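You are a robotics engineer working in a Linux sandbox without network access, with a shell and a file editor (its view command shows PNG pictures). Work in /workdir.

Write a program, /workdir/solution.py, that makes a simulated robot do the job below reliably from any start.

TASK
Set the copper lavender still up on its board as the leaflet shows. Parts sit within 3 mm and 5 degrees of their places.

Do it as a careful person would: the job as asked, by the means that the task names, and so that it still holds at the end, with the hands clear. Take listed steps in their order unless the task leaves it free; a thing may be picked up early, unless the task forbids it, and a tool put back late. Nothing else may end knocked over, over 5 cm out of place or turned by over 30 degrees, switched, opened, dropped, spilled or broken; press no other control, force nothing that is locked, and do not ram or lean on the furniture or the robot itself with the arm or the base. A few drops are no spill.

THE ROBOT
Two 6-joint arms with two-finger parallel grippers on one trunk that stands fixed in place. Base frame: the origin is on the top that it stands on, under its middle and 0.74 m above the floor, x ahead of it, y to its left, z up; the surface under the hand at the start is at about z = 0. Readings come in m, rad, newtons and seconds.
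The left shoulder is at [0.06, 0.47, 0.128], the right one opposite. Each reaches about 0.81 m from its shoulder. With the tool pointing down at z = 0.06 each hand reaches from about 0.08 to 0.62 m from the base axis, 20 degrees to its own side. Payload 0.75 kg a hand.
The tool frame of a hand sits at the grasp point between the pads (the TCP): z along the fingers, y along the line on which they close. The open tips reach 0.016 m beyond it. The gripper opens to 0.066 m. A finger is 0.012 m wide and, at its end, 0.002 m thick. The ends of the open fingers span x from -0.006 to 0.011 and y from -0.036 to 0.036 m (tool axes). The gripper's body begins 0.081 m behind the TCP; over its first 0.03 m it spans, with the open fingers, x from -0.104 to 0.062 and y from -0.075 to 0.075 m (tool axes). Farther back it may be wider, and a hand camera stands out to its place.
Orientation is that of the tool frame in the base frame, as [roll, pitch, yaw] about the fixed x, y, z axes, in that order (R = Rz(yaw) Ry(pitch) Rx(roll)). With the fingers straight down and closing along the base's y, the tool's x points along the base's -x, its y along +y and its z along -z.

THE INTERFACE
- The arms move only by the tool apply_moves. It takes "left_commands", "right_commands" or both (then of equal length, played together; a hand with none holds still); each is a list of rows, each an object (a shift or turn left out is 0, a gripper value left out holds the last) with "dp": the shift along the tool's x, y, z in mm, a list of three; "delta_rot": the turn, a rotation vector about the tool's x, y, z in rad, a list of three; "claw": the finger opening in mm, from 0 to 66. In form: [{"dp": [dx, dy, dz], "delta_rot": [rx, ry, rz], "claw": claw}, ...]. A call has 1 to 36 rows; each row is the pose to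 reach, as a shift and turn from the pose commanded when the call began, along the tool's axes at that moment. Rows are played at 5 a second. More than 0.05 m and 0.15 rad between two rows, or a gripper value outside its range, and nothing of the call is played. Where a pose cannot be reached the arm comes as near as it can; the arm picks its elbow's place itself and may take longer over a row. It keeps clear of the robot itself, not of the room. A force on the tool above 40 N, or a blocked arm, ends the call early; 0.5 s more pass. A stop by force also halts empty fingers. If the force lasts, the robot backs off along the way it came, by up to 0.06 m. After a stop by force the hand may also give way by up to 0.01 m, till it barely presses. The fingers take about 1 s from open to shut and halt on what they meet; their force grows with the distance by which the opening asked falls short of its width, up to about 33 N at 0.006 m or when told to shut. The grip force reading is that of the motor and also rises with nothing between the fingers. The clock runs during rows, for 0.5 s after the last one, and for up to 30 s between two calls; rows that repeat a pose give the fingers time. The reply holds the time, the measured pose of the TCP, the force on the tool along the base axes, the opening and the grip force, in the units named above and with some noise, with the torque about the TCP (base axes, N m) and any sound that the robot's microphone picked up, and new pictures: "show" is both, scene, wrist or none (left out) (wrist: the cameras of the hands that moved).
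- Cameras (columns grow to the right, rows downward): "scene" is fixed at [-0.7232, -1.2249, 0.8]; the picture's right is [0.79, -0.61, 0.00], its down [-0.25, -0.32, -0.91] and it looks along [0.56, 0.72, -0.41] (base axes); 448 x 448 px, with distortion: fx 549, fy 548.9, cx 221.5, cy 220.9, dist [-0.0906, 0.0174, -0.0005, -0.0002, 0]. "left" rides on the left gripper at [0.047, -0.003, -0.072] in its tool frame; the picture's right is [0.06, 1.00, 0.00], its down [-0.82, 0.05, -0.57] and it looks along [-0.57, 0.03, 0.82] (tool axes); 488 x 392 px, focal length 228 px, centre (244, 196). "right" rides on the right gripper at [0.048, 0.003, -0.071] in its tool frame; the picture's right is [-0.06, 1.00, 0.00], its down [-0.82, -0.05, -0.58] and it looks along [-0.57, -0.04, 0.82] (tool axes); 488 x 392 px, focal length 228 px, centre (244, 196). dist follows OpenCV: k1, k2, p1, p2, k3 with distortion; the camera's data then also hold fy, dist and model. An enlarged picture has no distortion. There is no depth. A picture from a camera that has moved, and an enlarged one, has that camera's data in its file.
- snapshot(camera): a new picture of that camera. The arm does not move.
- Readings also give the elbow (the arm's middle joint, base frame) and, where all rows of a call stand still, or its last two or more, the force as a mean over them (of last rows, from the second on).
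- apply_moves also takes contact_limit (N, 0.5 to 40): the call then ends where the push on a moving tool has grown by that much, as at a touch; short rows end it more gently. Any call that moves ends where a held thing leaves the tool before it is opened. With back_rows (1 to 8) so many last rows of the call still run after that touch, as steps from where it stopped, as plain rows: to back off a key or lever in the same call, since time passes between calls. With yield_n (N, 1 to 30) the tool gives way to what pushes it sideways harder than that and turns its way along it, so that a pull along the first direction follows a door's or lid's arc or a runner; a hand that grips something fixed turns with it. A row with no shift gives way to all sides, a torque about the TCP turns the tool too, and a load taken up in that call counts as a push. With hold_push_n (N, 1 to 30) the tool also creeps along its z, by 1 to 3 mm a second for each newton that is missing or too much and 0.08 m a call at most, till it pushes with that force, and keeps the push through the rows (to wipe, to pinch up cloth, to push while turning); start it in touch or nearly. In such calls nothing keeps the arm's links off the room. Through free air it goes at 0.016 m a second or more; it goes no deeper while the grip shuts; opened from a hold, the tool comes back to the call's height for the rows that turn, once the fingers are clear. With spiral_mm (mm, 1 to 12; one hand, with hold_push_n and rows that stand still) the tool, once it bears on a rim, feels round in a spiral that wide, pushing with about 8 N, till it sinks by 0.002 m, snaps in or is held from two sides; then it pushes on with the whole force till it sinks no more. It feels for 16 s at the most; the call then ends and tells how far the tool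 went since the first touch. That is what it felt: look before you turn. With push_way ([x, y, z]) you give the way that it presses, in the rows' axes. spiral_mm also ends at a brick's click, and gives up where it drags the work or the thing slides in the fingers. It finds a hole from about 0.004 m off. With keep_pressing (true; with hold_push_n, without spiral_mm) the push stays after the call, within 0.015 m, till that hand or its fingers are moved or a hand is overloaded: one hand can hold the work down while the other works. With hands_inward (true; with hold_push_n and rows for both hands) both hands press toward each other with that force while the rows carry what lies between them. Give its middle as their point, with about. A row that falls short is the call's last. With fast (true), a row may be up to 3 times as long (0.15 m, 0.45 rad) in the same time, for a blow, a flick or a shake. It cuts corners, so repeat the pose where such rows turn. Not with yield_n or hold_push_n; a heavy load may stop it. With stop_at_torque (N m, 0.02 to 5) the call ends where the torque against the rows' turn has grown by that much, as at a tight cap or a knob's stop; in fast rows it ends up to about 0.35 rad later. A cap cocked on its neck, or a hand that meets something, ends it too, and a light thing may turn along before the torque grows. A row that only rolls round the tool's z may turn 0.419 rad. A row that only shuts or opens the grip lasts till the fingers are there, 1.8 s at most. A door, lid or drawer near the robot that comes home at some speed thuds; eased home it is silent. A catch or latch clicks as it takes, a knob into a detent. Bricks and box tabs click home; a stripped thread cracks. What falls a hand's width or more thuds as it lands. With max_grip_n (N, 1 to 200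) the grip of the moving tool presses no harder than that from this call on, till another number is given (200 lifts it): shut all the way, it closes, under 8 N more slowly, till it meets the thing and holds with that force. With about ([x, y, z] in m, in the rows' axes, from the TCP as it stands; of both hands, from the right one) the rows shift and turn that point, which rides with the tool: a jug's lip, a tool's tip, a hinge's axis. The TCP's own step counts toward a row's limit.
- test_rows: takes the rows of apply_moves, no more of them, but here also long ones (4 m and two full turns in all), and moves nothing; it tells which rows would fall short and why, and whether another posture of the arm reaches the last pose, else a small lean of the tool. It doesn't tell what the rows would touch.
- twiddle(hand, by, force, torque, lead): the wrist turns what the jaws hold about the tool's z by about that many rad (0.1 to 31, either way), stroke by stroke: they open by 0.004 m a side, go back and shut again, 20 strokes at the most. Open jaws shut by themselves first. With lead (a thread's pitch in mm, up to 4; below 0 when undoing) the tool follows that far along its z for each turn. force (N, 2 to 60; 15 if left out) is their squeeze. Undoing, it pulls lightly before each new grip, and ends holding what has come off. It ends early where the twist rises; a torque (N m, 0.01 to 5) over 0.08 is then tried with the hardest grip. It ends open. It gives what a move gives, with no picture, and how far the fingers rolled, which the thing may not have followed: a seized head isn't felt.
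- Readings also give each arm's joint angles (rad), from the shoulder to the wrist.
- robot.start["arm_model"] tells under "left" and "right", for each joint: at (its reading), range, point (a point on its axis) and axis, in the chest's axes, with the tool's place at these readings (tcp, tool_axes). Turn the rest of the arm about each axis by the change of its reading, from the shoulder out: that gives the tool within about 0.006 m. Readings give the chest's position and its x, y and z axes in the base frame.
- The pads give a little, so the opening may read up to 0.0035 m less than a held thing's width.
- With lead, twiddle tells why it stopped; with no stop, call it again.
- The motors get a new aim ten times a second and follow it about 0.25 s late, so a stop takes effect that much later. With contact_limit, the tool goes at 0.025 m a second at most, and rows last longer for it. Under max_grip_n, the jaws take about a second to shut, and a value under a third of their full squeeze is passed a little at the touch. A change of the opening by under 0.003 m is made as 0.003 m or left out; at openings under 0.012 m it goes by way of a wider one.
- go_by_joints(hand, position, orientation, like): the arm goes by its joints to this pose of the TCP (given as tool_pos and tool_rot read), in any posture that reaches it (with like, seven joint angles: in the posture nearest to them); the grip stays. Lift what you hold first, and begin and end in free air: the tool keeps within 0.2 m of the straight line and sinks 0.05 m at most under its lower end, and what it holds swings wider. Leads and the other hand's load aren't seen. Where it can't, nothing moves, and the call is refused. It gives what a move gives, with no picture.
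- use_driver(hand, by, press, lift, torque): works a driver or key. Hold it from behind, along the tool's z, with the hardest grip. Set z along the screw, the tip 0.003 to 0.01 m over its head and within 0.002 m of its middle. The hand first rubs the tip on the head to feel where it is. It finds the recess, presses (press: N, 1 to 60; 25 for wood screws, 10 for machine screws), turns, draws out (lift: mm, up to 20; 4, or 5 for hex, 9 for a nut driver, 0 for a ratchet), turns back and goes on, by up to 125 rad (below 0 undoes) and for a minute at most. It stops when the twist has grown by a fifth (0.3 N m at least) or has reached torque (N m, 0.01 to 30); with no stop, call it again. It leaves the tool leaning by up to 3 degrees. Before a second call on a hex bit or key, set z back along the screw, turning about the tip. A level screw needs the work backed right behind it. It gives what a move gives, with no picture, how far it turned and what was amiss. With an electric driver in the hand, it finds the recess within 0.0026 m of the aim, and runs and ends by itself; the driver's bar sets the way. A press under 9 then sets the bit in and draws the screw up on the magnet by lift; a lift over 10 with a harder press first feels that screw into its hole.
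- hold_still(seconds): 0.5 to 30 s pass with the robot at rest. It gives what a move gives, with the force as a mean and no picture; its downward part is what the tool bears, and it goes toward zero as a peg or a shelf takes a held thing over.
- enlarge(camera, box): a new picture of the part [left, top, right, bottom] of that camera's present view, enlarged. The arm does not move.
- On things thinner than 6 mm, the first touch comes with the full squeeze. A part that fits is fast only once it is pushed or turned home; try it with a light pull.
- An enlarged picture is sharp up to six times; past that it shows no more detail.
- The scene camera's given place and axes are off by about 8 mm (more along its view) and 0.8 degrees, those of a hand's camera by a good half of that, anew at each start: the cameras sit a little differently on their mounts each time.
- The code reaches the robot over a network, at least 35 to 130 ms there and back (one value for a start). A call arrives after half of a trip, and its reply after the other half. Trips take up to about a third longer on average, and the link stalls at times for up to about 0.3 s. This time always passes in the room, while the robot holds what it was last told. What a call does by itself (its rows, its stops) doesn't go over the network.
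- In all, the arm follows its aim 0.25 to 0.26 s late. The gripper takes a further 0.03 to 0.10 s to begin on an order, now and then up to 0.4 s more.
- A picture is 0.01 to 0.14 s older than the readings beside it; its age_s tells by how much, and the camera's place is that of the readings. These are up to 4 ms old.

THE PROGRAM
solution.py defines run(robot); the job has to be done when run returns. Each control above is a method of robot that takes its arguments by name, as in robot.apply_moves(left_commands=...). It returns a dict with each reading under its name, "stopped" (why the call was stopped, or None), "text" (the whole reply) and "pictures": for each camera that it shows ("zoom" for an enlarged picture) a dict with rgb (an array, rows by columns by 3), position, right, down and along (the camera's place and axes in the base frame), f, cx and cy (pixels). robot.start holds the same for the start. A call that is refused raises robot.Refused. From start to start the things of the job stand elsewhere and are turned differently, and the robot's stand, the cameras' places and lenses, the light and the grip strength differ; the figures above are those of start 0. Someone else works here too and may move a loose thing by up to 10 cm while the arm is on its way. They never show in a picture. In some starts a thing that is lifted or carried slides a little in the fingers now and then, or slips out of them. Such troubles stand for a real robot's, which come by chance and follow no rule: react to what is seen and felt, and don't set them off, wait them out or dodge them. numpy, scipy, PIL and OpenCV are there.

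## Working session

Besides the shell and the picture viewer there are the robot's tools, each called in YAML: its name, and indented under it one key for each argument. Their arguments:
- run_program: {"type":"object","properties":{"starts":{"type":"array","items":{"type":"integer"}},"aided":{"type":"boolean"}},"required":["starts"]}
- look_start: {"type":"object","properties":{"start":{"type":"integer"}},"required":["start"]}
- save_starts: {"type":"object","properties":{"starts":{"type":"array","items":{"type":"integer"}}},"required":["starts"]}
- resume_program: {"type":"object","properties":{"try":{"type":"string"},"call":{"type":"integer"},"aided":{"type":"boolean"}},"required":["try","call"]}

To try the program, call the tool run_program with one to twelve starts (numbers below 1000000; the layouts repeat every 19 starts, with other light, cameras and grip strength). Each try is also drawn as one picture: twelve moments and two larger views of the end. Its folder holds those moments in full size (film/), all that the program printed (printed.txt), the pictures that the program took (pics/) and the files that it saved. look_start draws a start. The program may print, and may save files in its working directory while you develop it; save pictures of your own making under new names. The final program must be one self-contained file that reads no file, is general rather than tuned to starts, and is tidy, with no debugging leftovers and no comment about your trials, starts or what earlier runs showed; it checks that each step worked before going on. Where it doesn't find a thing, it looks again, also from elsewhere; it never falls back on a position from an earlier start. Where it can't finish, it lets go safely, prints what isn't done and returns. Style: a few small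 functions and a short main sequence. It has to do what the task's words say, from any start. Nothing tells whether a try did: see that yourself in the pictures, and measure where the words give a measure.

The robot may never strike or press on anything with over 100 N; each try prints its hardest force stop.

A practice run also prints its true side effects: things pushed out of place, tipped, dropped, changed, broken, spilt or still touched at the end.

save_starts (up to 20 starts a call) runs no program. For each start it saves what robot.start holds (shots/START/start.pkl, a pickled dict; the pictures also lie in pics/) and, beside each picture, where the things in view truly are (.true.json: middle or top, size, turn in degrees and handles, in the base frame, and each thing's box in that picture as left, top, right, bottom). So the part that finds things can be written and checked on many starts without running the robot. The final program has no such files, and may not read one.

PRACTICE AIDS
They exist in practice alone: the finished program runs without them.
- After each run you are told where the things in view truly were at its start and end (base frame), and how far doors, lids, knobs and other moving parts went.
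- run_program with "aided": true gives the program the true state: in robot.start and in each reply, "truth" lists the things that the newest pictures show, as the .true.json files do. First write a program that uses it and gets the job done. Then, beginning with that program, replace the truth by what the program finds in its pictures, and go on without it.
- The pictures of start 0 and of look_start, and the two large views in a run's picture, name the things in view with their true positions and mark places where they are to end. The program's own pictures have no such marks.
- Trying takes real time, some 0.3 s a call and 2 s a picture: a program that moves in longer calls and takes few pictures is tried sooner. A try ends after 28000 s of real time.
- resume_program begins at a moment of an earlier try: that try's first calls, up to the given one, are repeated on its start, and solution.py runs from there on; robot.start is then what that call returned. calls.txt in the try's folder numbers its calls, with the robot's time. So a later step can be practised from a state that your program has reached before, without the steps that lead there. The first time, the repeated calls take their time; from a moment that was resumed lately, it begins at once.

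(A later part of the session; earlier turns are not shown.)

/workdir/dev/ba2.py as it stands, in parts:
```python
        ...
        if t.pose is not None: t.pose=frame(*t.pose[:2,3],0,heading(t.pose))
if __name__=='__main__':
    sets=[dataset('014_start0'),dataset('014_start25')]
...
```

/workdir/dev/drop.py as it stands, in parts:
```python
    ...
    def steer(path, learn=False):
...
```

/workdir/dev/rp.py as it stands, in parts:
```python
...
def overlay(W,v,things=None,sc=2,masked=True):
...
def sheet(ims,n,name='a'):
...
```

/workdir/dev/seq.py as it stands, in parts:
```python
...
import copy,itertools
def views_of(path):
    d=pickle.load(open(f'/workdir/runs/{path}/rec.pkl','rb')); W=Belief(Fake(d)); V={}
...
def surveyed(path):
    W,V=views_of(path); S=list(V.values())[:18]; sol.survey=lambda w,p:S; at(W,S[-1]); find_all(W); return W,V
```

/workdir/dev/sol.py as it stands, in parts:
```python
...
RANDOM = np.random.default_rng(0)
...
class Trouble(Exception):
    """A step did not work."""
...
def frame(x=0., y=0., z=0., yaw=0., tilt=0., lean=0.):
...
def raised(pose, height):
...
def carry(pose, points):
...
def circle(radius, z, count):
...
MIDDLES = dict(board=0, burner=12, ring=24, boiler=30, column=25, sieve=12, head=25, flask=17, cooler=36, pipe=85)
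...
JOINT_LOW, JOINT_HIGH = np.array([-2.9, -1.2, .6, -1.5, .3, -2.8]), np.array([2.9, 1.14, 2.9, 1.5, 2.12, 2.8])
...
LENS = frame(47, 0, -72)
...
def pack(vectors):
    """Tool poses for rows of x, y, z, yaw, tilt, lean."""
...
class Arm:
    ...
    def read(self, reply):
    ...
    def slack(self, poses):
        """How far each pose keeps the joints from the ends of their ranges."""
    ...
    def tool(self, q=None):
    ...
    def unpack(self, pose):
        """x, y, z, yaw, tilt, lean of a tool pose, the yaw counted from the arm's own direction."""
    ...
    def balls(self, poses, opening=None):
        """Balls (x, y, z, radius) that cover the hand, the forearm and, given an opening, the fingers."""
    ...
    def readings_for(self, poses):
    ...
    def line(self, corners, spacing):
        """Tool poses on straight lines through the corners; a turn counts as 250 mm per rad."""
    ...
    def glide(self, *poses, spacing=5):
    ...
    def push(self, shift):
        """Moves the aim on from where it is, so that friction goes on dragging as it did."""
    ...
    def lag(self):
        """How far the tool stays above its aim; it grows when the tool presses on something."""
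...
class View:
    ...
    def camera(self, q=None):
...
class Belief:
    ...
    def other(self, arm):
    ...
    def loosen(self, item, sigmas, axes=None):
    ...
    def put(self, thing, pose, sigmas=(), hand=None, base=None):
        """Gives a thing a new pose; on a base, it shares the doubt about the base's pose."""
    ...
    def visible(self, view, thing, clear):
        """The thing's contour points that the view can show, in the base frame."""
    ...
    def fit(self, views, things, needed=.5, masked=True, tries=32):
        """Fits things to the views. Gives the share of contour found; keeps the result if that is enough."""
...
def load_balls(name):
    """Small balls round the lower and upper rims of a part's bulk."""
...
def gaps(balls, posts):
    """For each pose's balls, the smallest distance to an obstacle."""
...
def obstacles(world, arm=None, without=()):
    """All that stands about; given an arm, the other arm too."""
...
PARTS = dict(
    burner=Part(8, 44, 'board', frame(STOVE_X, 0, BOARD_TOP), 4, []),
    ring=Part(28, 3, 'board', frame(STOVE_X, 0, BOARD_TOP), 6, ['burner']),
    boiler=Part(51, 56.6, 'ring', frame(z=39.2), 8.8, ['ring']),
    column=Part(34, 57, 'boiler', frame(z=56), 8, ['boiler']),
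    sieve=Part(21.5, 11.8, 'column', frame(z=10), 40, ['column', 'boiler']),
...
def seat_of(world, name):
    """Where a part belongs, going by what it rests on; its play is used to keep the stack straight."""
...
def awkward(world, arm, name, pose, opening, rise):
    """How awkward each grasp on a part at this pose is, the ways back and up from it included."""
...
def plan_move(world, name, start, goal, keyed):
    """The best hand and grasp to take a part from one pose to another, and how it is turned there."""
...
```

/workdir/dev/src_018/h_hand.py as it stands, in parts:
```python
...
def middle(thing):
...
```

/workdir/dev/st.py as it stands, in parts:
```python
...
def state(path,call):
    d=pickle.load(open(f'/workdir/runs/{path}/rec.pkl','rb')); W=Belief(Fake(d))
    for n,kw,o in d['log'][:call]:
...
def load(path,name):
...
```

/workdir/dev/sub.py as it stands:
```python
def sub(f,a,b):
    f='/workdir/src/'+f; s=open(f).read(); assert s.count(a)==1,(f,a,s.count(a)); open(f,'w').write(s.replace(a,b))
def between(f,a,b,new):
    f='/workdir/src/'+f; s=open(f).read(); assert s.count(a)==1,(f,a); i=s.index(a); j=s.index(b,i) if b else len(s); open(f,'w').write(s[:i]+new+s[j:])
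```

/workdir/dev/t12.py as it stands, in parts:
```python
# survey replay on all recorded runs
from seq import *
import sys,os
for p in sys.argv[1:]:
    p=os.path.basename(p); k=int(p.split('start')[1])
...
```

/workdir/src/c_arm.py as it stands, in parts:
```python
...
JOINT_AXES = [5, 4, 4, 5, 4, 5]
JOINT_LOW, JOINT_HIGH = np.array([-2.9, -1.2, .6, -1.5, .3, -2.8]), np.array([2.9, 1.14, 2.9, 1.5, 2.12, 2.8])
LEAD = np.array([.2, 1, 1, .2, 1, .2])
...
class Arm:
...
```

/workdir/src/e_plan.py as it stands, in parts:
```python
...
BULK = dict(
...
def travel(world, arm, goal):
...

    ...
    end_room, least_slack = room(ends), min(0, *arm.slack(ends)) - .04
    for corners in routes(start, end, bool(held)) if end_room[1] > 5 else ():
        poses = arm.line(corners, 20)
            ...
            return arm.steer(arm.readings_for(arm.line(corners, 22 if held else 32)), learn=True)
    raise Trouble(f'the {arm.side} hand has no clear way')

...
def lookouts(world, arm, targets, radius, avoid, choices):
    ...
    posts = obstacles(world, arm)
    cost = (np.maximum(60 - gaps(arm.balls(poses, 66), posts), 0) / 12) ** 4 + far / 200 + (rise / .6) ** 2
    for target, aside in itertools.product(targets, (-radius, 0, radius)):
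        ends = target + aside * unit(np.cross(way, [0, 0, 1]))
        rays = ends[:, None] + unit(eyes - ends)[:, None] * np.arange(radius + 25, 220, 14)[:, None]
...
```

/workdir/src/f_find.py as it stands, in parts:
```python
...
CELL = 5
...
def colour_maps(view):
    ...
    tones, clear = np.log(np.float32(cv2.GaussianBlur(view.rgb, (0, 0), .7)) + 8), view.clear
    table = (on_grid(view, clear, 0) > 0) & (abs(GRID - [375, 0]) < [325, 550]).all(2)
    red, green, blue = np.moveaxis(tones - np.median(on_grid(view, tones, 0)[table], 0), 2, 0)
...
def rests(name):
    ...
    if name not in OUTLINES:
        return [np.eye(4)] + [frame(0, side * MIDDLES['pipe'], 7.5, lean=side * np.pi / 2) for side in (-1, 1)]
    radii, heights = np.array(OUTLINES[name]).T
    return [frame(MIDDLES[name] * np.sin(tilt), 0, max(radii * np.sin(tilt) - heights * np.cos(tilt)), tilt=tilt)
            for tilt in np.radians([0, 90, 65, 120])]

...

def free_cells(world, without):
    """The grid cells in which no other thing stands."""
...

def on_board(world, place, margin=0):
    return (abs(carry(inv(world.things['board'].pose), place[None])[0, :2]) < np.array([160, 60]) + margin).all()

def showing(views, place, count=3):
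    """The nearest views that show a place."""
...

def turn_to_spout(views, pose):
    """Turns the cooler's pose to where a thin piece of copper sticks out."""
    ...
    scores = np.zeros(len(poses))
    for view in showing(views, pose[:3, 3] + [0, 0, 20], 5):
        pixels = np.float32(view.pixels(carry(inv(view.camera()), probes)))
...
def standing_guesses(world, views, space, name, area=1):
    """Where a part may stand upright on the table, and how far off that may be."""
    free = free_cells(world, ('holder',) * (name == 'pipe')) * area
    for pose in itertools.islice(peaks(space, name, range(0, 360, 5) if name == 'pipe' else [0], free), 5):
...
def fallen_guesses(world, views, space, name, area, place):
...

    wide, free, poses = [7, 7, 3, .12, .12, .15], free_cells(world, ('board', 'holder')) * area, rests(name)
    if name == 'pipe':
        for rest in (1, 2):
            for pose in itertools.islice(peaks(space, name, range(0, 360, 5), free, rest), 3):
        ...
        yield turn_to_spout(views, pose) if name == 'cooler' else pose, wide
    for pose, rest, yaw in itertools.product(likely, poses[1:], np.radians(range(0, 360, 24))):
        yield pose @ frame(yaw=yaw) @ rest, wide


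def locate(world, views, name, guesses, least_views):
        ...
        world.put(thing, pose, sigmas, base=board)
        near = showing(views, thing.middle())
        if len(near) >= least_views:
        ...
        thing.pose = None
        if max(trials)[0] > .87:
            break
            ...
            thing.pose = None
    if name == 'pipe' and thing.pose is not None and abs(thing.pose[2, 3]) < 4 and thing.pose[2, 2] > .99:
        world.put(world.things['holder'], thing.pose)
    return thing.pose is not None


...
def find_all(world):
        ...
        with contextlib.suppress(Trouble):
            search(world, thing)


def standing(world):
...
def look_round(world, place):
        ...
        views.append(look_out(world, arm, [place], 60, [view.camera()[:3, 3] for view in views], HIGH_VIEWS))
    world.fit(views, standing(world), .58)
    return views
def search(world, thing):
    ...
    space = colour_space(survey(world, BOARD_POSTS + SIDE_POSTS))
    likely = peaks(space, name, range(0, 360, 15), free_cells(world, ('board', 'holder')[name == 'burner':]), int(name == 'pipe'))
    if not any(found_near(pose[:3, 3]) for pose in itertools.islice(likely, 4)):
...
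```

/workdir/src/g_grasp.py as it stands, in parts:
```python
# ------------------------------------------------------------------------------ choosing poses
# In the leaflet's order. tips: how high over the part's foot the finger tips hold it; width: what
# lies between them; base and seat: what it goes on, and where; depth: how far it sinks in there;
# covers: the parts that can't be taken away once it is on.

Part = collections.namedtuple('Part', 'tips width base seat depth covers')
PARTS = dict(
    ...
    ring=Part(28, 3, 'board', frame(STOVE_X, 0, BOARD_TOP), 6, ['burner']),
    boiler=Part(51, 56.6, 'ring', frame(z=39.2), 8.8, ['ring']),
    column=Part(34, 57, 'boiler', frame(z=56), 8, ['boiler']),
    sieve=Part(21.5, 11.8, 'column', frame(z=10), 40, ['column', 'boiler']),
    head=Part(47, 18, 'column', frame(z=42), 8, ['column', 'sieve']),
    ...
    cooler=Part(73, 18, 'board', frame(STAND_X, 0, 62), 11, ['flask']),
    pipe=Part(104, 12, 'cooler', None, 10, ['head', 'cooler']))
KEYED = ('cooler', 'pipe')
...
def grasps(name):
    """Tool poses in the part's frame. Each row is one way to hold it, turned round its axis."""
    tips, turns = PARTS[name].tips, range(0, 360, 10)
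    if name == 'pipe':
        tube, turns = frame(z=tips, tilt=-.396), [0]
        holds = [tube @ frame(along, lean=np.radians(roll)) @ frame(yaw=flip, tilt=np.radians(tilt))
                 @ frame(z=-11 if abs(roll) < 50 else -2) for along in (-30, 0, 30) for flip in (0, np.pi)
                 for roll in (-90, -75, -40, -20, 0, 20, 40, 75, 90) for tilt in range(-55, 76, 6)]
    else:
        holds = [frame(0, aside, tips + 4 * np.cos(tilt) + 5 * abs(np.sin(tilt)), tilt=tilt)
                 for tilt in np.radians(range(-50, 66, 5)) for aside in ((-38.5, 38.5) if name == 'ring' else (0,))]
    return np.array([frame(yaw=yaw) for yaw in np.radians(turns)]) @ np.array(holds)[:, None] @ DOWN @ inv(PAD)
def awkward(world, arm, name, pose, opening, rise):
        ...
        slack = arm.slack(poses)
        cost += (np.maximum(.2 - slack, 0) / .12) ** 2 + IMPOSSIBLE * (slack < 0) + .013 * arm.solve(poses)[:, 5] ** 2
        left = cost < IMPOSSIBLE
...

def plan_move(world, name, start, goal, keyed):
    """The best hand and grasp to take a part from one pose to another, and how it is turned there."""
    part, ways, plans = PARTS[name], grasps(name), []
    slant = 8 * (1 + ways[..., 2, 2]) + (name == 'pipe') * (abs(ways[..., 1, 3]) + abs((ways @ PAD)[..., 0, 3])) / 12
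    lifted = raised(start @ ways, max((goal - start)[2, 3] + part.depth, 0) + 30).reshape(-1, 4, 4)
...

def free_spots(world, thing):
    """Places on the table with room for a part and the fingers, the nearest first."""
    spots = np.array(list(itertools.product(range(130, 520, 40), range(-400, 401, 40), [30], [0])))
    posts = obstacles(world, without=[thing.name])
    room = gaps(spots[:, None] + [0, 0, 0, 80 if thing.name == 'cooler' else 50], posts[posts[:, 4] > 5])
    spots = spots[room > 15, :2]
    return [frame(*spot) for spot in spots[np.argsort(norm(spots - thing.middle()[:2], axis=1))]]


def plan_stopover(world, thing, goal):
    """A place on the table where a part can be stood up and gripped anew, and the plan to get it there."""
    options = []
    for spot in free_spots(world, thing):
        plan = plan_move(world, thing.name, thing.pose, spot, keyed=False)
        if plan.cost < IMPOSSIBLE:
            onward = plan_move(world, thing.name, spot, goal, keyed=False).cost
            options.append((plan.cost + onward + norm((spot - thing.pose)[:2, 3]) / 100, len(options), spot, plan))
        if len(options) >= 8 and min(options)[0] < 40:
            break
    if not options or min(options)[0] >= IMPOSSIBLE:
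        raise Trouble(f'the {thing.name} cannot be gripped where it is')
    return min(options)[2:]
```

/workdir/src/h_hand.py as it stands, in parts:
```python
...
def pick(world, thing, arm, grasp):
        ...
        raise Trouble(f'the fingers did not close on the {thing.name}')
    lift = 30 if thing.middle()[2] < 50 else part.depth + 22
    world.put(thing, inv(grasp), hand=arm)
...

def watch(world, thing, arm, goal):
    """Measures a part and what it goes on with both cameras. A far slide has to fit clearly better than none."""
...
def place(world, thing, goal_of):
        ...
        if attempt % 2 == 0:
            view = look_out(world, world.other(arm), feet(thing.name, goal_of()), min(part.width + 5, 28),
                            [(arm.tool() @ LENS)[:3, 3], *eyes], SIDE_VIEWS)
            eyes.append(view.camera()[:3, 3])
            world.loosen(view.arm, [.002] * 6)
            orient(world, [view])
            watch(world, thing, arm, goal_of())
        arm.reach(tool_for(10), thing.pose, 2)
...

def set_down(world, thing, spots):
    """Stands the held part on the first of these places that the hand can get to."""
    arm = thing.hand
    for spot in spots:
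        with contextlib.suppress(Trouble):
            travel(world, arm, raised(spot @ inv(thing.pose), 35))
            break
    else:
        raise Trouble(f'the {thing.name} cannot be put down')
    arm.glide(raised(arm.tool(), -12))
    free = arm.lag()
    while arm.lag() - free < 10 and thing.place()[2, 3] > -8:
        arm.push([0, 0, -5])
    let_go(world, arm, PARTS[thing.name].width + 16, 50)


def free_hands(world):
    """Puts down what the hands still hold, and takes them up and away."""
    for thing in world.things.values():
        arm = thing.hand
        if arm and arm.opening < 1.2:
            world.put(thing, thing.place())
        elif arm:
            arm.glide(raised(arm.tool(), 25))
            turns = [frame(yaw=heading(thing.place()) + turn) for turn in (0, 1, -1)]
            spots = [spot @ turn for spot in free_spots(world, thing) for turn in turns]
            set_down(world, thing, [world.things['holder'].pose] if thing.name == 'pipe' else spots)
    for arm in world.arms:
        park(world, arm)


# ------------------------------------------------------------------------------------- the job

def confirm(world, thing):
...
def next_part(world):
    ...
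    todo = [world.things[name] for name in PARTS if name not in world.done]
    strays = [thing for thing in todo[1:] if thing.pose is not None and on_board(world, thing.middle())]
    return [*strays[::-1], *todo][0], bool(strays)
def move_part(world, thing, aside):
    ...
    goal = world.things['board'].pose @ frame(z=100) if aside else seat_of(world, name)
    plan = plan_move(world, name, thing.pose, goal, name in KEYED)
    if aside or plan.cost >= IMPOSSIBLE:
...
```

```bash
cd /workdir/dev && cat > t11.py <<'E'
from st import *
import sys
def why(W,arm,goal):
    posts=obstacles(W,arm); start=arm.unpack(arm.tool()); end=arm.unpack(goal); held=[t for t in W.things.values() if t.hand is arm]
    print(start*[1,1,1,57.3,57.3,57.3],end*[1,1,1,57.3,57.3,57.3])
    def room(poses):
        r=[gaps(arm.balls(poses,arm.opening),posts)]
        for c in held:
            local=load_balls(c.name); r.append(gaps(np.dstack([carry(poses@c.pose,local[:,:3]),np.tile(local[:,3],(len(poses),1))]),posts))
        return r
    print(room(pack(np.array([start,end]))),arm.slack(pack(np.array([start,end]))))
    for up in (0,45):
        h=max(start[2],end[2])+up; P=arm.line([start,np.r_[start[:2],h,start[3:]],np.r_[end[:2],h,end[3:]],end],20); print(up,*[r.round() for r in room(P)],arm.slack(P).round(2),sep='\n')
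if __name__=='__main__':
  for run,call,n in (('020_start63',63,'burner'),('020_start74',134,'ring')):
    W=state(run,call); c=W.things[n]; goal=seat_of(W,n); plan=plan_move(W,n,c.pose,goal,False); arm=plan.arm
    print({k:t.pose[:3,3].round() for k,t in W.things.items() if t.pose is not None})
    W.put(c,inv(plan.grasp),hand=arm); why(W,arm,raised(goal@plan.turn@plan.grasp,PARTS[n].depth+30))
E
python3 t11.py
```

```text
{'board': array([270., -51.,   0.]), 'burner': array([107., 154.,   0.]), 'ring': array([167., 338.,  -0.]), 'boiler': array([105.,  71.,  -0.]), 'column': array([408.,  55.,   0.]), 'sieve': array([384., 254.,  -0.]), 'head': array([227., 178.,   0.]), 'flask': array([ 115., -183.,   -0.]), 'cooler': array([ 416., -125.,    0.]), 'pipe': array([ 274., -387.,    0.]), 'holder': array([ 274., -388.,    0.]), 'leaflet': array([520., -40.,   0.])}
[110.1  147.9   48.7  -93.49   0.11   4.62] [270.68  41.61  73.   -59.75  -0.     0.  ]
[array([26.65, 37.9 ], dtype=float32), array([11.64, 29.  ], dtype=float32)] [0.63 0.66]
0
[30. 34. 25. 18. 15. 14. 16. 20. 28. 36. 37. 37. 38. 38. 38. 38.]
[12. 14. 10.  7.  7.  8. 13. 19. 27. 29. 29. 29. 29. 29. 29. 29.]
[0.67 0.72 0.73 0.74 0.75 0.76 0.78 0.8  0.82 0.84 0.81 0.78 0.74 0.7  0.66 0.66]
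45
[31. 39. 46. 46. 52. 47. 44. 43. 44. 49. 55. 60. 60. 60. 60. 60. 60. 60. 53. 38.]
[12. 21. 32. 42. 39. 36. 35. 37. 41. 46. 53. 60. 60. 60. 60. 60. 60. 59. 44. 29.]
[0.69 0.75 0.81 0.87 0.88 0.89 0.9  0.91 0.9  0.88 0.87 0.85 0.83 0.81 0.78 0.74 0.7  0.69 0.67 0.66]
{'board': array([327., -46.,   0.]), 'burner': array([327.,  48.,  15.]), 'ring': array([323.,  48.,   8.]), 'boiler': array([345., 123.,   3.]), 'column': array([462., 230.,   0.]), 'sieve': array([356., 402.,  -0.]), 'head': array([545., 345.,   0.]), 'flask': array([227., -28.,  -0.]), 'cooler': array([ 304., -385.,   -0.]), 'pipe': array([ 430., -351.,    0.]), 'holder': array([ 429., -351.,   -0.]), 'leaflet': array([495., -85.,  -0.])}
[287.1   29.6   73.9  -59.4   -2.41  -3.82] [294.79  26.91  95.   -59.76  -0.     0.  ]
[array([21.56, 35.52], dtype=float32), array([-3.  , -2.23], dtype=float32)] [0.57 0.59]
0
[29. 38. 37. 36. 36.]
[-3. -3. -3. -2. -2.]
[0.58 0.58 0.59 0.59 0.59]
45
[34. 49. 60. 60. 60. 60. 60. 50. 36.]
[-3.  2. 18. 26. 28. 30. 20.  8. -2.]
[0.58 0.58 0.54 0.49 0.5  0.5  0.55 0.58 0.59]
```

```bash
cd /workdir/dev && python3 - <<'E'
from sub import *
# routes: a second pass with less clearance
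between('e_plan.py',"    for corners in routes(","    raise Trouble(f'the {arm.side} hand has no clear way')",'''    ways = routes(start, end, bool(held)) if end_room[1] > 3 else []
    for (widening, plenty), corners in itertools.product(((.25, 20), (.05, 10)), ways):
        poses = arm.line(corners, 20)
        away = norm(poses[:, None, :3, 3] - ends[:, :3, 3], axis=2)
        needed = np.minimum((end_room - 3 + widening * away).min(1), plenty)
        if arm.slack(poses).min() >= least_slack and (room(poses) >= needed).all():
            arm.trim[:] = 0
            return arm.steer(arm.readings_for(arm.line(corners, 22 if held else 32)), learn=True)
''')
sub('f_find.py',"(abs(GRID - [375, 0]) < [325, 550]).all(2)","(norm(GRID - view.camera()[:2, 3], axis=2) < 450)")
sub('f_find.py',"[0, 90, 65, 120]","[0, 90, 28, 180, 120, 55, 150]")
between('f_find.py','def free_cells','def on_board','''def free_cells(world, name, fallen):
    """The grid cells in which a part may be. It may fall on the board, but a brass one doesn't show there."""
    free = np.ones(GRID.shape[:2], np.uint8)
    for x, y, radius, low, _ in obstacles(world, without=['holder'] * (name == 'pipe') + ['board'] * (fallen and name != 'burner')):
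        if 0 <= low + 1 < 30 and radius < 200:
            cv2.circle(free, np.int32(((x, y) - GRID[0, 0]) / CELL + .5)[::-1].tolist(), int((radius + 14) / CELL), 0, -1)
    return free


''')
sub('f_find.py',"free_cells(world, ('holder',) * (name == 'pipe')) * area","free_cells(world, name, fallen=False) * area")
sub('f_find.py',"free_cells(world, ('board', 'holder')) * area","free_cells(world, name, fallen=True) * area")
sub('f_find.py',"free_cells(world, ('board', 'holder')[name == 'burner':])","free_cells(world, name, fallen=True)")
sub('f_find.py','''    for pose, rest, yaw in itertools.product(likely, poses[1:], np.radians(range(0, 360, 24))):
        yield pose @ frame(yaw=yaw) @ rest, wide
''','''    for pose, rest in itertools.product(likely, poses[1:]):
        for yaw in np.arange(0, 2 * np.pi, .42 / (norm(rest[:2, 2]) + .01)):
            yield pose @ frame(yaw=yaw) @ rest, wide
''')
sub('f_find.py',"max(trials)[0] > .87","max(trials)[0] > .91")
sub('f_find.py','''    if name == 'pipe' and thing.pose is not None and abs(thing.pose[2, 3]) < 4 and thing.pose[2, 2] > .99:
        world.put(world.things['holder'], thing.pose)
    return thing.pose is not None
''','''    note_holder(world)
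    return thing.pose is not None


def note_holder(world):
    """While the pipe stands in its holder, it tells where that is."""
    pipe = world.things['pipe']
    if pipe.pose is not None and abs(pipe.place()[2, 3]) < 4 and pipe.place()[2, 2] > .995:
        world.put(world.things['holder'], pipe.place())
''')
sub('f_find.py',"world.fit(views, standing(world), .58)","world.fit(views, standing(world), .68, tries=100)")
# grasps
sub('g_grasp.py','''# In the leaflet's order. tips: how high over the part's foot the finger tips hold it; width: what
# lies between them; base and seat: what it goes on, and where; depth: how far it sinks in there;
# covers: the parts that can't be taken away once it is on.
''','''# In the leaflet's order. tips: how high over the part's foot the finger tips hold it; width: what
# lies between them; slant: how many degrees off its axis they may come; base and seat: what it goes
# on, and where; depth: how far it sinks in there; covers: what can't be taken away once it is on.
''')
sub('g_grasp.py',"'tips width base","'tips width slant base")
for a,b in (("8, 44,",140),("28, 3,",60),("51, 56.6,",60),("34, 57,",140),("21.5, 11.8,",65),("47, 18,",90),("9, 42,",140),("73, 18,",75),("104, 12,",70)):
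    sub('g_grasp.py',"Part("+a,f"Part({a} {b},")
sub('g_grasp.py',"tips, turns = PARTS[name].tips, range(0, 360, 10)","tips, turns = PARTS[name].tips, range(0, 360, 10)\n    tilts = np.radians(range(-PARTS[name].slant, PARTS[name].slant + 1, 5))")
sub('g_grasp.py',"tilt=np.radians(tilt))","tilt=tilt)")
sub('g_grasp.py',"for tilt in range(-55, 76, 6)]","for tilt in tilts]")
sub('g_grasp.py',"for tilt in np.radians(range(-50, 66, 5)) for aside","for tilt in tilts for aside")
sub('g_grasp.py','''def plan_move(world, name, start, goal, keyed):
    """The best hand and grasp to take a part from one pose to another, and how it is turned there."""
    part, ways, plans = PARTS[name], grasps(name), []
''','''def plan_move(world, name, start, goal):
    """The best hand and grasp to take a part from one pose to another, and how it is turned there."""
    part, ways, keyed, plans = PARTS[name], grasps(name), name in KEYED, []
''')
between('g_grasp.py','def free_spots',None,'''def free_spots(world, thing):
    """Places on the table with room for a part and the fingers, the nearest first."""
    spots = np.array(list(itertools.product(range(130, 520, 40), range(-400, 401, 40), [30], [0])))
    posts = obstacles(world, without=[thing.name])
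    room = gaps(spots[:, None] + [0, 0, 0, 80 if thing.name in KEYED else 50], posts[posts[:, 4] > 5])
    spots = spots[room > 15, :2]
    return [frame(*spot) for spot in spots[np.argsort(norm(spots - thing.middle()[:2], axis=1))]]


def plan_stopover(world, thing, goal):
    """Where to put a part down to grip it anew: upright, or so nearly that it rights itself, or on its side."""
    name, poses = thing.name, rests(thing.name)
    for rest in poses[1:] if name == 'pipe' else [poses[0], poses[2], poses[1]]:
        options = []
        for spot in free_spots(world, thing)[:40]:
            spot = spot @ frame(yaw=RANDOM.uniform(0, 2 * np.pi)) @ rest
            plan = plan_move(world, name, thing.pose, spot)
            if plan.cost < IMPOSSIBLE:
                onward = min(plan_move(world, name, spot @ plan.turn, goal).cost, IMPOSSIBLE)
                options.append((plan.cost + onward + norm((spot - thing.pose)[:2, 3]) / 100, len(options), spot, plan))
            if len(options) >= 6 and min(options)[0] < 15:
                break
        if options:
            return min(options)[2:]
    raise Trouble(f'the {name} cannot be gripped where it is')
''')
# handling
sub('h_hand.py',"    lift = 30 if","    note_holder(world)\n    lift = 30 if")
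sub('h_hand.py','''            view = look_out(world, world.other(arm), feet(thing.name, goal_of()), min(part.width + 5, 28),
                            [(arm.tool() @ LENS)[:3, 3], *eyes], SIDE_VIEWS)
            eyes.append(view.camera()[:3, 3])
            world.loosen(view.arm, [.002] * 6)
            orient(world, [view])
''','''            eyes.append(face(world, world.other(arm), thing.name, [(arm.tool() @ LENS)[:3, 3], *eyes]))
''')
sub('h_hand.py','''def watch(''','''def face(world, arm, name, avoid):
    """Turns a free hand's camera on a part's seat and tells where the camera is."""
    view = look_out(world, arm, feet(name, seat_of(world, name)), min(PARTS[name].width + 5, 28), avoid, SIDE_VIEWS)
    world.loosen(arm, [.002] * 6)
    orient(world, [view])
    return view.camera()[:3, 3]


def watch(''')
between('h_hand.py','def set_down','# ------------------------------------------------------------------------------------- the job','''def set_down(world, thing, spots):
    """Puts the held part down, by feel, in the first of these poses that the hand can get to."""
    arm = thing.hand
    for spot in spots:
        with contextlib.suppress(Trouble):
            travel(world, arm, raised(spot @ inv(thing.pose), 35))
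            break
    else:
        raise Trouble(f'the {thing.name} cannot be put down')
    arm.glide(raised(arm.tool(), -12))
    free = arm.lag()
    while arm.lag() - free < 10 and (thing.place() - spot)[2, 3] > -12:
        arm.push([0, 0, -5])
    let_go(world, arm, PARTS[thing.name].width + 16, 50)


def free_hands(world):
    """Puts down what the hands still hold, no more tilted than it is, and takes them up and away."""
    for thing in world.things.values():
        arm = thing.hand
        if arm and arm.opening < 1.2:
            world.put(thing, thing.place())
        elif arm:
            arm.glide(raised(arm.tool(), 25))
            pose = thing.place()
            pose = frame(*-thing.middle()[:2], -bulk(thing.name, pose)[:, 3].min()) @ pose
            spots = [spot @ frame(yaw=turn) @ pose for spot in free_spots(world, thing)[:20] for turn in (0, 1, -1)]
            set_down(world, thing, [world.things['holder'].pose] * int(thing.name == 'pipe' and pose[2, 2] > .9) + spots)
    for arm in world.arms:
        park(world, arm)


''')
sub('h_hand.py','''            search(world, thing)
            confirm(world, thing)
''','''            try:
                face(world, world.arms[1], thing.name, [face(world, world.arms[0], thing.name, [])])
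                watch(world, thing, world.arms[0], thing.pose)
            except Trouble:
                search(world, thing)
            confirm(world, thing)
''')
sub('h_hand.py',"on_board(world, thing.middle())]","on_board(world, thing.middle(), BULK[thing.name][0][2])]")
sub('h_hand.py',"thing.pose, goal, name in KEYED)","thing.pose, goal)")
E
cd .. && bash dev/mk.sh dev/log.py dev/drop.py dev/rec.py; cd dev; export OMP_NUM_THREADS=1
cat > t14.py <<'E'
# search + plan on the recorded drops
from st import *
from seq import views_of
import sys
def run(path,call,name):
    W=state(path,call-1); _,V=views_of(path); ks=[k for k in V if k<=call][-3:]
    d=pickle.load(open(f'/workdir/runs/{path}/rec.pkl','rb'))
    # rebuild the filter from the survey, then put what is done
    W,V=views_of(path); S=list(V.values())[:18]; sol.survey=lambda w,p:S
    for h,q,o in S[-1].hands: h.q=q; h.opening=o
    find_all(W); st=state(path,call-7)
    for n in st.done:
        W.put(W.things[n],seat_of(W,n),[.5,.5,.2,.002,.002,.01],base=W.things['board']); W.done.append(n)
    line=[l for l in open(f'/workdir/runs/{path}/log.txt') if 'DROPPED' in l][0]; last=np.array(line.split('[')[1].split(']')[0].split(),float)
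    t=W.things[name]; t.pose=frame(*last); views=[V[k] for k in ks]
    for h,q,o in views[-1].hands: h.q=q; h.opening=o
    for a in W.arms: W.loosen(a,[.002]*6)
    def lr(w,p): print('orient',round(w.fit(views,standing(w),.68,tries=100),2),end=' '); return views
    sol.look_round=lr; sol.survey=lambda w,p:1/0; t0=time.process_time()
    try: search(W,t)
    except ZeroDivisionError: print(path,name,'NOT FOUND',round(time.process_time()-t0)); return None
    print(path,name,t.middle().round(),'tilt',round(np.degrees(np.arccos(t.pose[2,2]))),'share',round(W.fit(views,[t],2),2),round(time.process_time()-t0),'s')
    ims=[overlay(W,v,[t],1) for v in views]
    for i in range(3):
        t0=time.process_time(); goal=seat_of(W,name); p=plan_move(W,name,t.pose,goal); print('   direct',round(p.cost,1),p.arm.side,round(time.process_time()-t0,1))
        if p.cost<IMPOSSIBLE: break
        try: spot,p=plan_stopover(W,t,goal)
        except Trouble as e: print('  ',e,round(time.process_time()-t0)); break
        a,b=(p.arm.unpack(x)*[1,1,1,57.3,57.3,57.3] for x in (t.pose@p.grasp,spot@p.turn@p.grasp))
        t.pose=spot@p.turn; print('   stop',round(p.cost,1),p.arm.side,a.round(),b.round(),'tilt',round(np.degrees(np.arccos(t.pose[2,2]))),round(time.process_time()-t0),'s')
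        if t.pose[2,2]>.8: t.pose=frame(*t.middle()[:2])
    return ims
C=dict([(64,(89,'ring')),(66,(153,'column')),(68,(245,'head')),(69,(261,'flask')),(71,(300,'pipe')),(72,(61,'burner')),(74,(118,'boiler'))])
for k in map(int,sys.argv[1:]): run(f'020_start{k}',*C[k])
E
(python3 t14.py 64 66 68 74 > /tmp/o1 2>&1 & python3 t14.py 69 71 72 > /tmp/o2 2>&1; wait); cat /tmp/o1 /tmp/o2
```

```text
orient 0.83 020_start64 ring [305.  63.  31.] tilt 19 share 0.99 1 s
   direct 0.0 left 0.3
orient 0.9 020_start66 column [322. 106.  38.] tilt 4 share 0.93 3 s
   direct 105.7 left 0.3
   the column cannot be gripped where it is 27
orient 0.87 020_start68 head NOT FOUND 6
orient 0.89 020_start74 boiler [351. 136.  34.] tilt 17 share 0.95 2 s
   direct 0.0 left 0.3bash:  5555 Killed                     python3 t14.py 69 71 72 > /tmp/o2 2>&1
```

```bash
cd /workdir/dev && python3 - <<'E'
from sub import *
between('f_find.py','def showing','def turn_to_spout','''def showing(world, views, thing, count):
    """The nearest views that would show a good deal of a thing."""
    def shows(view):
        return len(world.visible(view, thing, view.clear)) > .4 * len(world.visible(view, thing, None))

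    near = sorted(views, key=lambda view: norm(view.camera()[:3, 3] - thing.middle()))
    return list(itertools.islice(filter(shows, near), count))


''')
sub('f_find.py',"near = showing(views, thing.middle())","near = showing(world, views, thing, 3)")
sub('f_find.py',"for view in showing(views, pose[:3, 3] + [0, 0, 20], 5):","for view in sorted(views, key=lambda view: norm(view.camera()[:3, 3] - pose[:3, 3]))[:10]:")
E
sed -i 's/def views_of(path):/def views_of(path,upto=10**9):/; s/for i,(n,kw,o) in enumerate(d\[.log.\]):/for i,(n,kw,o) in enumerate(d["log"][:upto]):/; s/W,V=views_of(path); S=list(V.values())\[:18\]; sol.survey=lambda w,p:S; at/W,V=views_of(path,45); S=list(V.values())[:18]; sol.survey=lambda w,p:S; at/' seq.py
python3 - <<'E'
s=open('t14.py').read()
s=s.replace("""    W=state(path,call-1); _,V=views_of(path); ks=[k for k in V if k<=call][-3:]
    d=pickle.load(open(f'/workdir/runs/{path}/rec.pkl','rb'))
""","").replace("W,V=views_of(path); S=","W,V=views_of(path,call); ks=list(V)[-3:]; S=").replace("NOT FOUND',round(time.process_time()-t0)); return None","NOT FOUND',round(time.process_time()-t0)); sheet([overlay(W,v,sc=1) for v in views],3); return None")
open('t14.py','w').write(s)
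E
cd .. && bash dev/mk.sh dev/log.py dev/drop.py dev/rec.py; cd dev; export OMP_NUM_THREADS=1; free -g | head -2
python3 t14.py 66 69 71 72 68; (python3 t12.py ../runs/018* > /tmp/o1 2>&1 & python3 t12.py ../runs/019* > /tmp/o2 2>&1; wait); cat /tmp/o1 /tmp/o2 | grep -v '\[\]' | tail
```

```text
               total        used        free      shared  buff/cache   available
Mem:               3           0           3           0           0           3
orient 0.9 020_start66 column [437. 172.  24.] tilt 178 share 0.89 16 s
   direct 157.1 left 0.3
   stop 13.3 left [437. 180.  24. -91.  51.   2.] [446. 318.  35. -51. -34.  37.] tilt 90 34 s
   direct 1.3 left 0.3
orient 0.91 020_start69 flask [ 277. -276.   22.] tilt 180 share 0.95 7 s
   direct 296.8 right 0.2
   stop 12.3 right [ 283. -283.   36.  130.   60.   -0.] [ 288. -305.   30.   73.  -28.  -23.] tilt 90 17 s
   direct 1.7 right 0.2
orient 0.86 020_start71 pipe NOT FOUND 5
orient 0.88 020_start72 burner [291. 101.  18.] tilt 34 share 0.88 11 s
   direct 0.1 left 0.3
orient 0.87 020_start68 head [340. 256.  27.] tilt 120 share 0.98 8 s
   direct 10.4 left 0.2
    return arm.steer(arm.readings_for(arm.line(corners, 22 if held else 32)), learn=True)
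           ~~~~~~~~~^^^^^^^^^^^^^^^^^^^^^^^^^^^^^^^^^^^^^^^^^^^^^^^^^^^^^^^^^^^^^^^^^^^^^
  File "/workdir/dev/sol.py", line 352, in steer
    self.play(aims + aims[-1:] * 2)
    ~~~~~~~~~^^^^^^^^^^^^^^^^^^^^^^
  File "/workdir/dev/sol.py", line 338, in play
    self.read(self.robot.apply_moves(**{self.side + '_commands': commands}))
              ^^^^^^^^^^^^^^^^^^^^^^
AttributeError: 'Fake' object has no attribute 'apply_moves'
019_start39 [('head', [14, 3])] 10
```

```bash
cd /workdir/dev && export OMP_NUM_THREADS=1; head -c 400 /tmp/o1; python3 t14.py 71
```

```text
018_start38 [] 8
018_start40 [] 7
018_start43 [] 9
018_start44 [] 7
018_start45 [] 8
018_start46 [] 9
018_start47 [] 7
018_start48 [] 8
Traceback (most recent call last):
  File "/workdir/dev/t12.py", line 6, in <module>
    t=time.process_time(); W,V=surveyed(p); T=truth(k)
                               ~~~~~~~~^^^
  File "/workdir/dev/seq.py", line 16, in surveyed
    W,V=views_of(path,45); S=lorient 0.85 020_start71 pipe NOT FOUND 5
```

View /workdir/view/a.png

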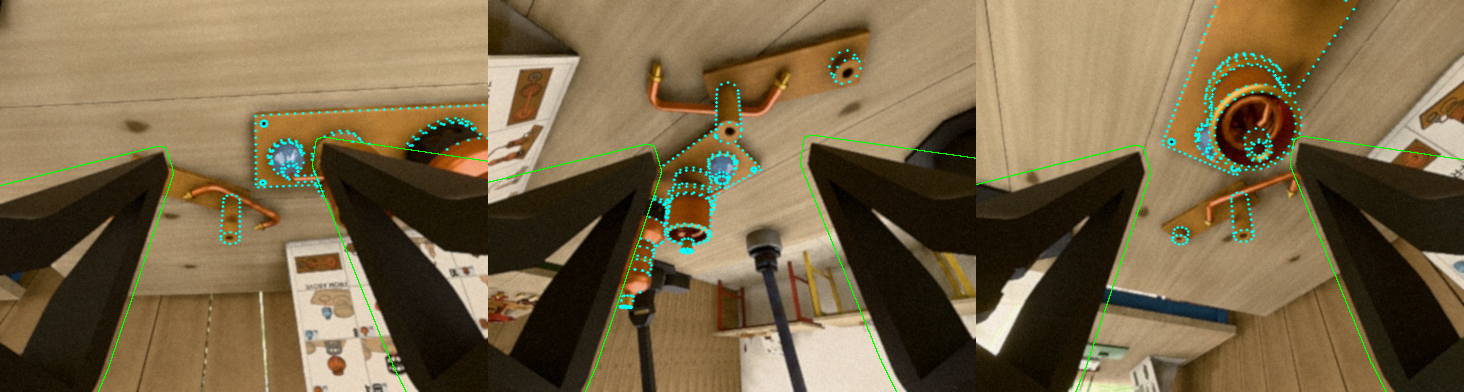

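```bash
cd /workdir/dev && python3 - <<'E'
from sub import *
sub('f_find.py',"[frame(0, side * MIDDLES['pipe'], 7.5, lean=side * np.pi / 2) for side in (-1, 1)]","[frame(0, side * MIDDLES['pipe'], z, lean=side * np.pi / 2) for z in (7.5, 17) for side in (-1, 1)]")
sub('f_find.py',"for rest in (1, 2):","for rest in range(1, len(poses)):")
sub('g_grasp.py',"poses[1:] if name == 'pipe' else [poses[0], poses[2], poses[1]]","poses[1:3] if name == 'pipe' else [poses[0], poses[2], poses[1]]")
E
cd .. && bash dev/mk.sh dev/log.py dev/drop.py dev/rec.py; cd dev; export OMP_NUM_THREADS=1; python3 t14.py 71
```

```text
orient 0.85 020_start71 pipe [ 424. -187.   15.] tilt 86 share 0.77 8 s
   direct 110.3 right 0.3
   stop 11.5 right [ 440. -145.   25.   48.   -9.    6.] [ 469. -320.   18.   94.   -5.   -0.] tilt 90 13 s
   direct 319.9 right 0.2
   stop 8.1 right [ 472. -352.   19.  -86.   25.    0.] [ 476. -346.   19. -105.   25.    0.] tilt 90 14 s
   direct 319.9 right 0.2
   stop 7.7 right [ 477. -341.   16.   75.  -25.    0.] [ 491. -423.   16. -137.  -25.    0.] tilt 90 14 s
```

```bash
cd /workdir/dev && cat > t15.py <<'E'
from st import *
import sys
if len(sys.argv)>1: sol.JOINT_LOW[3],sol.JOINT_HIGH[3]=-2.7,2.7
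for run in ('019_start52','019_start39','019_start50','018_start44'):
    W=state(run,330); goal=seat_of(W,'pipe'); print(run,goal[:3,3].round(),'leaflet',W.things['leaflet'].pose[:2,3].round())
    W.things['pipe'].pose=frame(450,-330)@rests('pipe')[1]
    G=grasps('pipe')[:,0]; nt=len(G)//54
    for arm in W.arms:
        leave=awkward(W,arm,'pipe',goal,22,40)[:,0].reshape(3,2,9,nt)
        print(arm.side,'leave min by roll',leave.min((0,1,3)).round(0), 'tilt<=45:',leave[...,5:-5].min((0,1,3)).round(0))
for r in (1,2):
    f=np.min([awkward(W,W.arms[1],'pipe',frame(300,-330,0,y)@rests('pipe')[r],36,30)[:,0].reshape(3,2,9,nt) for y in np.arange(0,6.2,.5)],0)
    print('fetch rest',r,f.min((0,1,3)).round(0),f.min((0,1,2)).round(0))
E
python3 t15.py; echo; python3 t15.py w; python3 -c "
import pickle;d=pickle.load(open('/workdir/shots/0/start.pkl','rb'));print([j['range'] for j in d['arm_model']['left']['joints']] if 'joints' in d['arm_model']['left'] else d['arm_model']['left'])"
```

```text
019_start52 [323.  24. 124.] leaflet [525. 110.]
left leave min by roll [  0.   0.   0.   0.   0.   0.   0.   0. 110.] tilt<=45: [  0.   0.   0.   0.   0.   0.   0.   0. 319.]
right leave min by roll [335. 209.   0.   0.   0.   0.   0.   0.   2.] tilt<=45: [335. 209.   0.   0.   0.   0.   0.   0.   2.]
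019_start39 [377. 125. 124.] leaflet [610. 100.]
left leave min by roll [0. 0. 0. 0. 0. 0. 0. 0. 3.] tilt<=45: [  0.   0.   0.   0.   0.   0.   0.   0. 322.]
right leave min by roll [374. 344.   2.   0.   0.   0.   0.   1. 316.] tilt<=45: [376. 376.   2.   0.   0.   0.   0.   1. 316.]
019_start50 [372. -27. 124.] leaflet [620. -95.]
left leave min by roll [0. 0. 0. 0. 0. 0. 0. 0. 5.] tilt<=45: [343. 376. 376. 363. 216.   0.   0.   0. 320.]
right leave min by roll [335. 214.   0.   0.   0.   0.   0.   0.   0.] tilt<=45: [335. 214.   0.   0.   0.   0.   0.   0.   0.]
018_start44 [270. -28. 124.] leaflet [520. -45.]
left leave min by roll [  0.   0.   0.   0.   0.   0.   0.   0. 224.] tilt<=45: [  0.   0.   0.   0.   0.   0.   0.   0. 313.]
right leave min by roll [312.   2.   0.   0.   0.   0.   0.   2. 106.] tilt<=45: [312.   2.   0.   0.   0.   0.   0.   2. 106.]
fetch rest 1 [312. 107. 212. 216. 201. 105. 103. 100.   0.] [105. 105. 106. 104. 105. 103. 100. 100. 100.   0.   0.   0.   0.   0.   0.   0.   0.   0.   0.   0. 100. 100. 100. 100. 100. 102. 104. 106. 106.]
fetch rest 2 [  0. 100. 103. 105. 201. 216. 212. 108. 311.] [105. 104. 104. 104. 104. 103. 100. 100. 100.   0.   0.   0.   0.   1.   0.   0.   0.   0.   0.   0. 100. 100. 100. 100. 100. 102. 105. 106. 105.]

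019_start52 [323.  24. 124.] leaflet [525. 110.]
left leave min by roll [0. 0. 0. 0. 0. 0. 0. 0. 0.] tilt<=45: [0. 0. 0. 0. 0. 0. 0. 0. 0.]
right leave min by roll [0. 0. 0. 0. 0. 0. 0. 0. 0.] tilt<=45: [0. 0. 0. 0. 0. 0. 0. 0. 0.]
019_start39 [377. 125. 124.] leaflet [610. 100.]
left leave min by roll [0. 0. 0. 0. 0. 0. 0. 0. 0.] tilt<=45: [0. 0. 0. 0. 0. 0. 0. 0. 0.]
right leave min by roll [0. 0. 0. 0. 0. 0. 0. 0. 0.] tilt<=45: [376. 376.   2.   0.   0.   0.   0.   0.   0.]
019_start50 [372. -27. 124.] leaflet [620. -95.]
left leave min by roll [0. 0. 0. 0. 0. 0. 0. 0. 0.] tilt<=45: [343. 376. 376. 363. 216.   0.   0.   0.   0.]
right leave min by roll [0. 0. 0. 0. 0. 0. 0. 0. 0.] tilt<=45: [0. 0. 0. 0. 0. 0. 0. 0. 0.]
018_start44 [270. -28. 124.] leaflet [520. -45.]
left leave min by roll [0. 0. 0. 0. 0. 0. 0. 0. 0.] tilt<=45: [0. 0. 0. 0. 0. 0. 0. 0. 0.]
right leave min by roll [0. 0. 0. 0. 0. 0. 0. 0. 0.] tilt<=45: [0. 0. 0. 0. 0. 0. 0. 0. 0.]
fetch rest 1 [312. 107. 212. 216. 201. 138. 104. 100.   0.] [107. 109. 134. 120. 109. 103. 100. 100. 100.   0.   0.   0.   0.   0.   0.   0.   0.   0.   0.   0. 100. 100. 100. 100. 100. 102. 104. 105. 106.]
fetch rest 2 [  0. 100. 104. 138. 201. 216. 212. 108. 311.] [171. 108. 134. 120. 109. 103. 100. 100. 100.   0.   0.   0.   0.   1.   0.   0.   0.   0.   0.   0. 100. 100. 100. 100. 100. 102. 104. 106. 105.]
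{'at': [0.89832, 0.26581, 0.0, 1.17373, -0.00017, 1.71496, 0.89605], 'range': [[-3.05433, 3.05433], [-1.81514, 1.22173], [0.0, 0.0], [0.03491, 3.10669], [-3.05433, 3.05433], [-1.8326, 2.19911], [-3.05433, 3.05433]], 'point': [[0.06, 0.47, -0.048], [0.06, 0.47, 0.0], [0.06, 0.47, 0.0], [0.1449, 0.3634, 0.2738], [0.2684, 0.2083, 0.3], [0.3302, 0.1307, 0.3131], [0.3293, 0.1318, 0.2083]], 'axis': [[0.0, 0.0, -1.0], [0.7823, 0.6229, 0.0], [0.0, 0.0, 0.0], [0.7823, 0.6229, 0.0], [-0.6175, 0.7756, -0.1308], [0.7823, 0.6229, 0.0002], [0.0079, -0.0103, 0.9999]], 'slides': [False, False, False, False, False, False, False], 'tcp': [0.3286, 0.1327, 0.1133], 'tool_axes': [[-1.0, 0.0015, 0.0072], [0.0016, 0.9999, 0.0102], [-0.0072, 0.0103, -0.9999]]}
```

```bash
cd /workdir/dev && python3 - <<'E'
from sub import *
sub('c_arm.py',".6, -1.5, .3",".6, -2.6, .3"); sub('c_arm.py',"2.9, 1.5, 2.12","2.9, 2.6, 2.12")
sub('g_grasp.py',".013 * arm.solve(poses)[:, 5] ** 2","arm.solve(poses) ** 2 @ [0, 0, 0, .2, 0, .013]")
sub('e_plan.py',"+ far / 200 + (rise / .6) ** 2\n","+ far / 200 + (rise / .6) ** 2\n    cost += (arm.solve(poses)[:, 3] / 1.7) ** 8\n")
E
cd .. && bash dev/mk.sh dev/log.py dev/drop.py dev/rec.py; cd dev; export OMP_NUM_THREADS=1; python3 t14.py 71 68
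```

```text
orient 0.85 020_start71 pipe [ 424. -187.   15.] tilt 86 share 0.77 8 s
   direct 109.9 left 0.3
   stop 11.5 right [ 440. -145.   25.   48.   -9.    6.] [ 469. -320.   18.   94.   -5.   -0.] tilt 90 15 s
   direct 111.1 right 0.3
   stop 8.3 right [ 472. -352.   19.  -86.   25.    0.] [ 476. -346.   19. -105.   25.    0.] tilt 90 15 s
   direct 111.3 right 0.2
   stop 7.9 right [ 477. -341.   16.   75.  -25.    0.] [ 491. -423.   16. -137.  -25.    0.] tilt 90 15 s
orient 0.87 020_start68 head [339. 257.  27.] tilt 120 share 0.98 7 s
   direct 8.7 left 0.2
```

```bash
cd /workdir/dev && python3 - <<'E'
from sub import *
sub('g_grasp.py',"frame(z=-11 if abs(roll) < 50 else -2) for along in (-30, 0, 30) for flip in (0, np.pi)\n                 for roll in (-90, -75, -40, -20, 0, 20, 40, 75, 90) for tilt in tilts]",
"frame(z=-11 if abs(roll) < 50 else 6 * tilt ** 2 - 2) for along in (-30, 0, 30) for flip in (0, np.pi)\n                 for roll in (-90, -75, -40, -20, 0, 20, 40, 75, 90) for tilt in tilts]")
E
cd .. && bash dev/mk.sh dev/log.py dev/drop.py dev/rec.py; cd dev; export OMP_NUM_THREADS=1; python3 t14.py 71; sed -i 's/^for r in (1,2):/    for arm in W.arms:\n        leave=awkward(W,arm,"pipe",goal,22,40)[:,0].reshape(3,2,9,nt); print(arm.side,"roll -90",leave[:,:,0].min(0).round().astype(int)[:,3:-3:2].tolist(),"+90",leave[:,:,8].min(0).round().astype(int)[:,3:-3:2].tolist())\nfor r in (1,2):/' t15.py; python3 t15.py | grep -v 'leave min'
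```

```text
orient 0.85 020_start71 pipe [ 424. -187.   15.] tilt 86 share 0.77 7 s
   direct 109.9 left 0.3
   stop 11.1 right [ 440. -144.   24.   49.  -14.    6.] [ 157. -196.   18.   84.  -10.   -0.] tilt 90 14 s
   direct 8.1 left 0.3
019_start52 [323.  24. 124.] leaflet [525. 110.]
left roll -90 [[447, 443, 426, 402, 380, 378, 378, 378, 235, 2, 1, 1], [351, 335, 220, 336, 378, 378, 378, 381, 404, 428, 444, 447]] +90 [[357, 315, 5, 2, 4, 105, 2, 2, 2, 2, 2, 315], [322, 336, 339, 341, 343, 344, 347, 350, 333, 327, 323, 345]]
right roll -90 [[2, 2, 3, 337, 378, 378, 378, 379, 410, 451, 496, 540], [537, 493, 448, 408, 378, 378, 378, 378, 349, 3, 2, 2]] +90 [[345, 8, 3, 3, 2, 106, 106, 3, 2, 359, 378, 377], [377, 377, 368, 2, 3, 106, 106, 2, 2, 3, 7, 342]]
019_start39 [377. 125. 124.] leaflet [610. 100.]
left roll -90 [[444, 457, 459, 441, 417, 390, 378, 370, 343, 111, 1, 1], [350, 350, 328, 344, 371, 378, 392, 418, 443, 459, 457, 442]] +90 [[318, 6, 2, 2, 2, 2, 2, 2, 2, 2, 112, 323], [212, 114, 215, 220, 321, 323, 324, 324, 326, 330, 337, 335]]
right roll -90 [[315, 378, 378, 378, 378, 378, 378, 378, 404, 445, 490, 531], [530, 487, 443, 402, 378, 378, 378, 378, 378, 378, 378, 330]] +90 [[343, 6, 3, 2, 2, 2, 338, 378, 378, 378, 377, 377], [377, 377, 377, 377, 377, 354, 2, 2, 2, 3, 5, 340]]
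019_start50 [372. -27. 124.] leaflet [620. -95.]
left roll -90 [[450, 447, 430, 404, 381, 378, 378, 378, 377, 377, 357, 1], [317, 348, 377, 378, 378, 378, 378, 381, 406, 431, 448, 450]] +90 [[378, 378, 367, 2, 2, 2, 2, 2, 2, 2, 3, 323], [325, 334, 342, 346, 349, 348, 334, 215, 324, 350, 378, 379]]
right roll -90 [[2, 2, 7, 365, 378, 378, 378, 400, 439, 484, 531, 567], [568, 528, 481, 436, 397, 378, 378, 378, 378, 109, 2, 2]] +90 [[390, 326, 4, 3, 2, 2, 2, 1, 1, 2, 347, 378], [377, 358, 1, 1, 1, 1, 2, 2, 3, 4, 324, 385]]
018_start44 [270. -28. 124.] leaflet [520. -45.]
left roll -90 [[437, 425, 402, 381, 378, 378, 378, 377, 112, 1, 1, 1], [345, 333, 215, 215, 362, 378, 378, 378, 381, 403, 426, 438]] +90 [[379, 378, 233, 123, 105, 107, 108, 106, 3, 2, 2, 3], [335, 342, 346, 348, 349, 351, 337, 318, 219, 234, 379, 379]]
right roll -90 [[2, 2, 2, 4, 317, 348, 378, 379, 406, 445, 489, 535], [532, 486, 443, 404, 378, 378, 347, 318, 4, 2, 2, 2]] +90 [[331, 5, 3, 2, 2, 3, 109, 106, 125, 112, 336, 366], [377, 336, 113, 107, 106, 105, 4, 3, 2, 3, 4, 328]]
fetch rest 1 [212. 107. 213. 216. 201. 138. 104. 100.   0.] [107. 148. 130. 117. 108.   2.   0.   0.   0.   0.   0.   0.   0.   0.   0.   0.   0.   0.   0.   0.   0.   0.   0.   0.   1.   2.   4. 107. 106.]
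fetch rest 2 [  0. 100. 104. 138. 201. 216. 212. 110. 212.] [110. 148. 130. 117. 108.   2.   0.   0.   0.   0.   0.   0.   0.   1.   0.   0.   0.   0.   0.   0.   0.   0.   0.   0.   1.   2.   4. 106. 107.]
```

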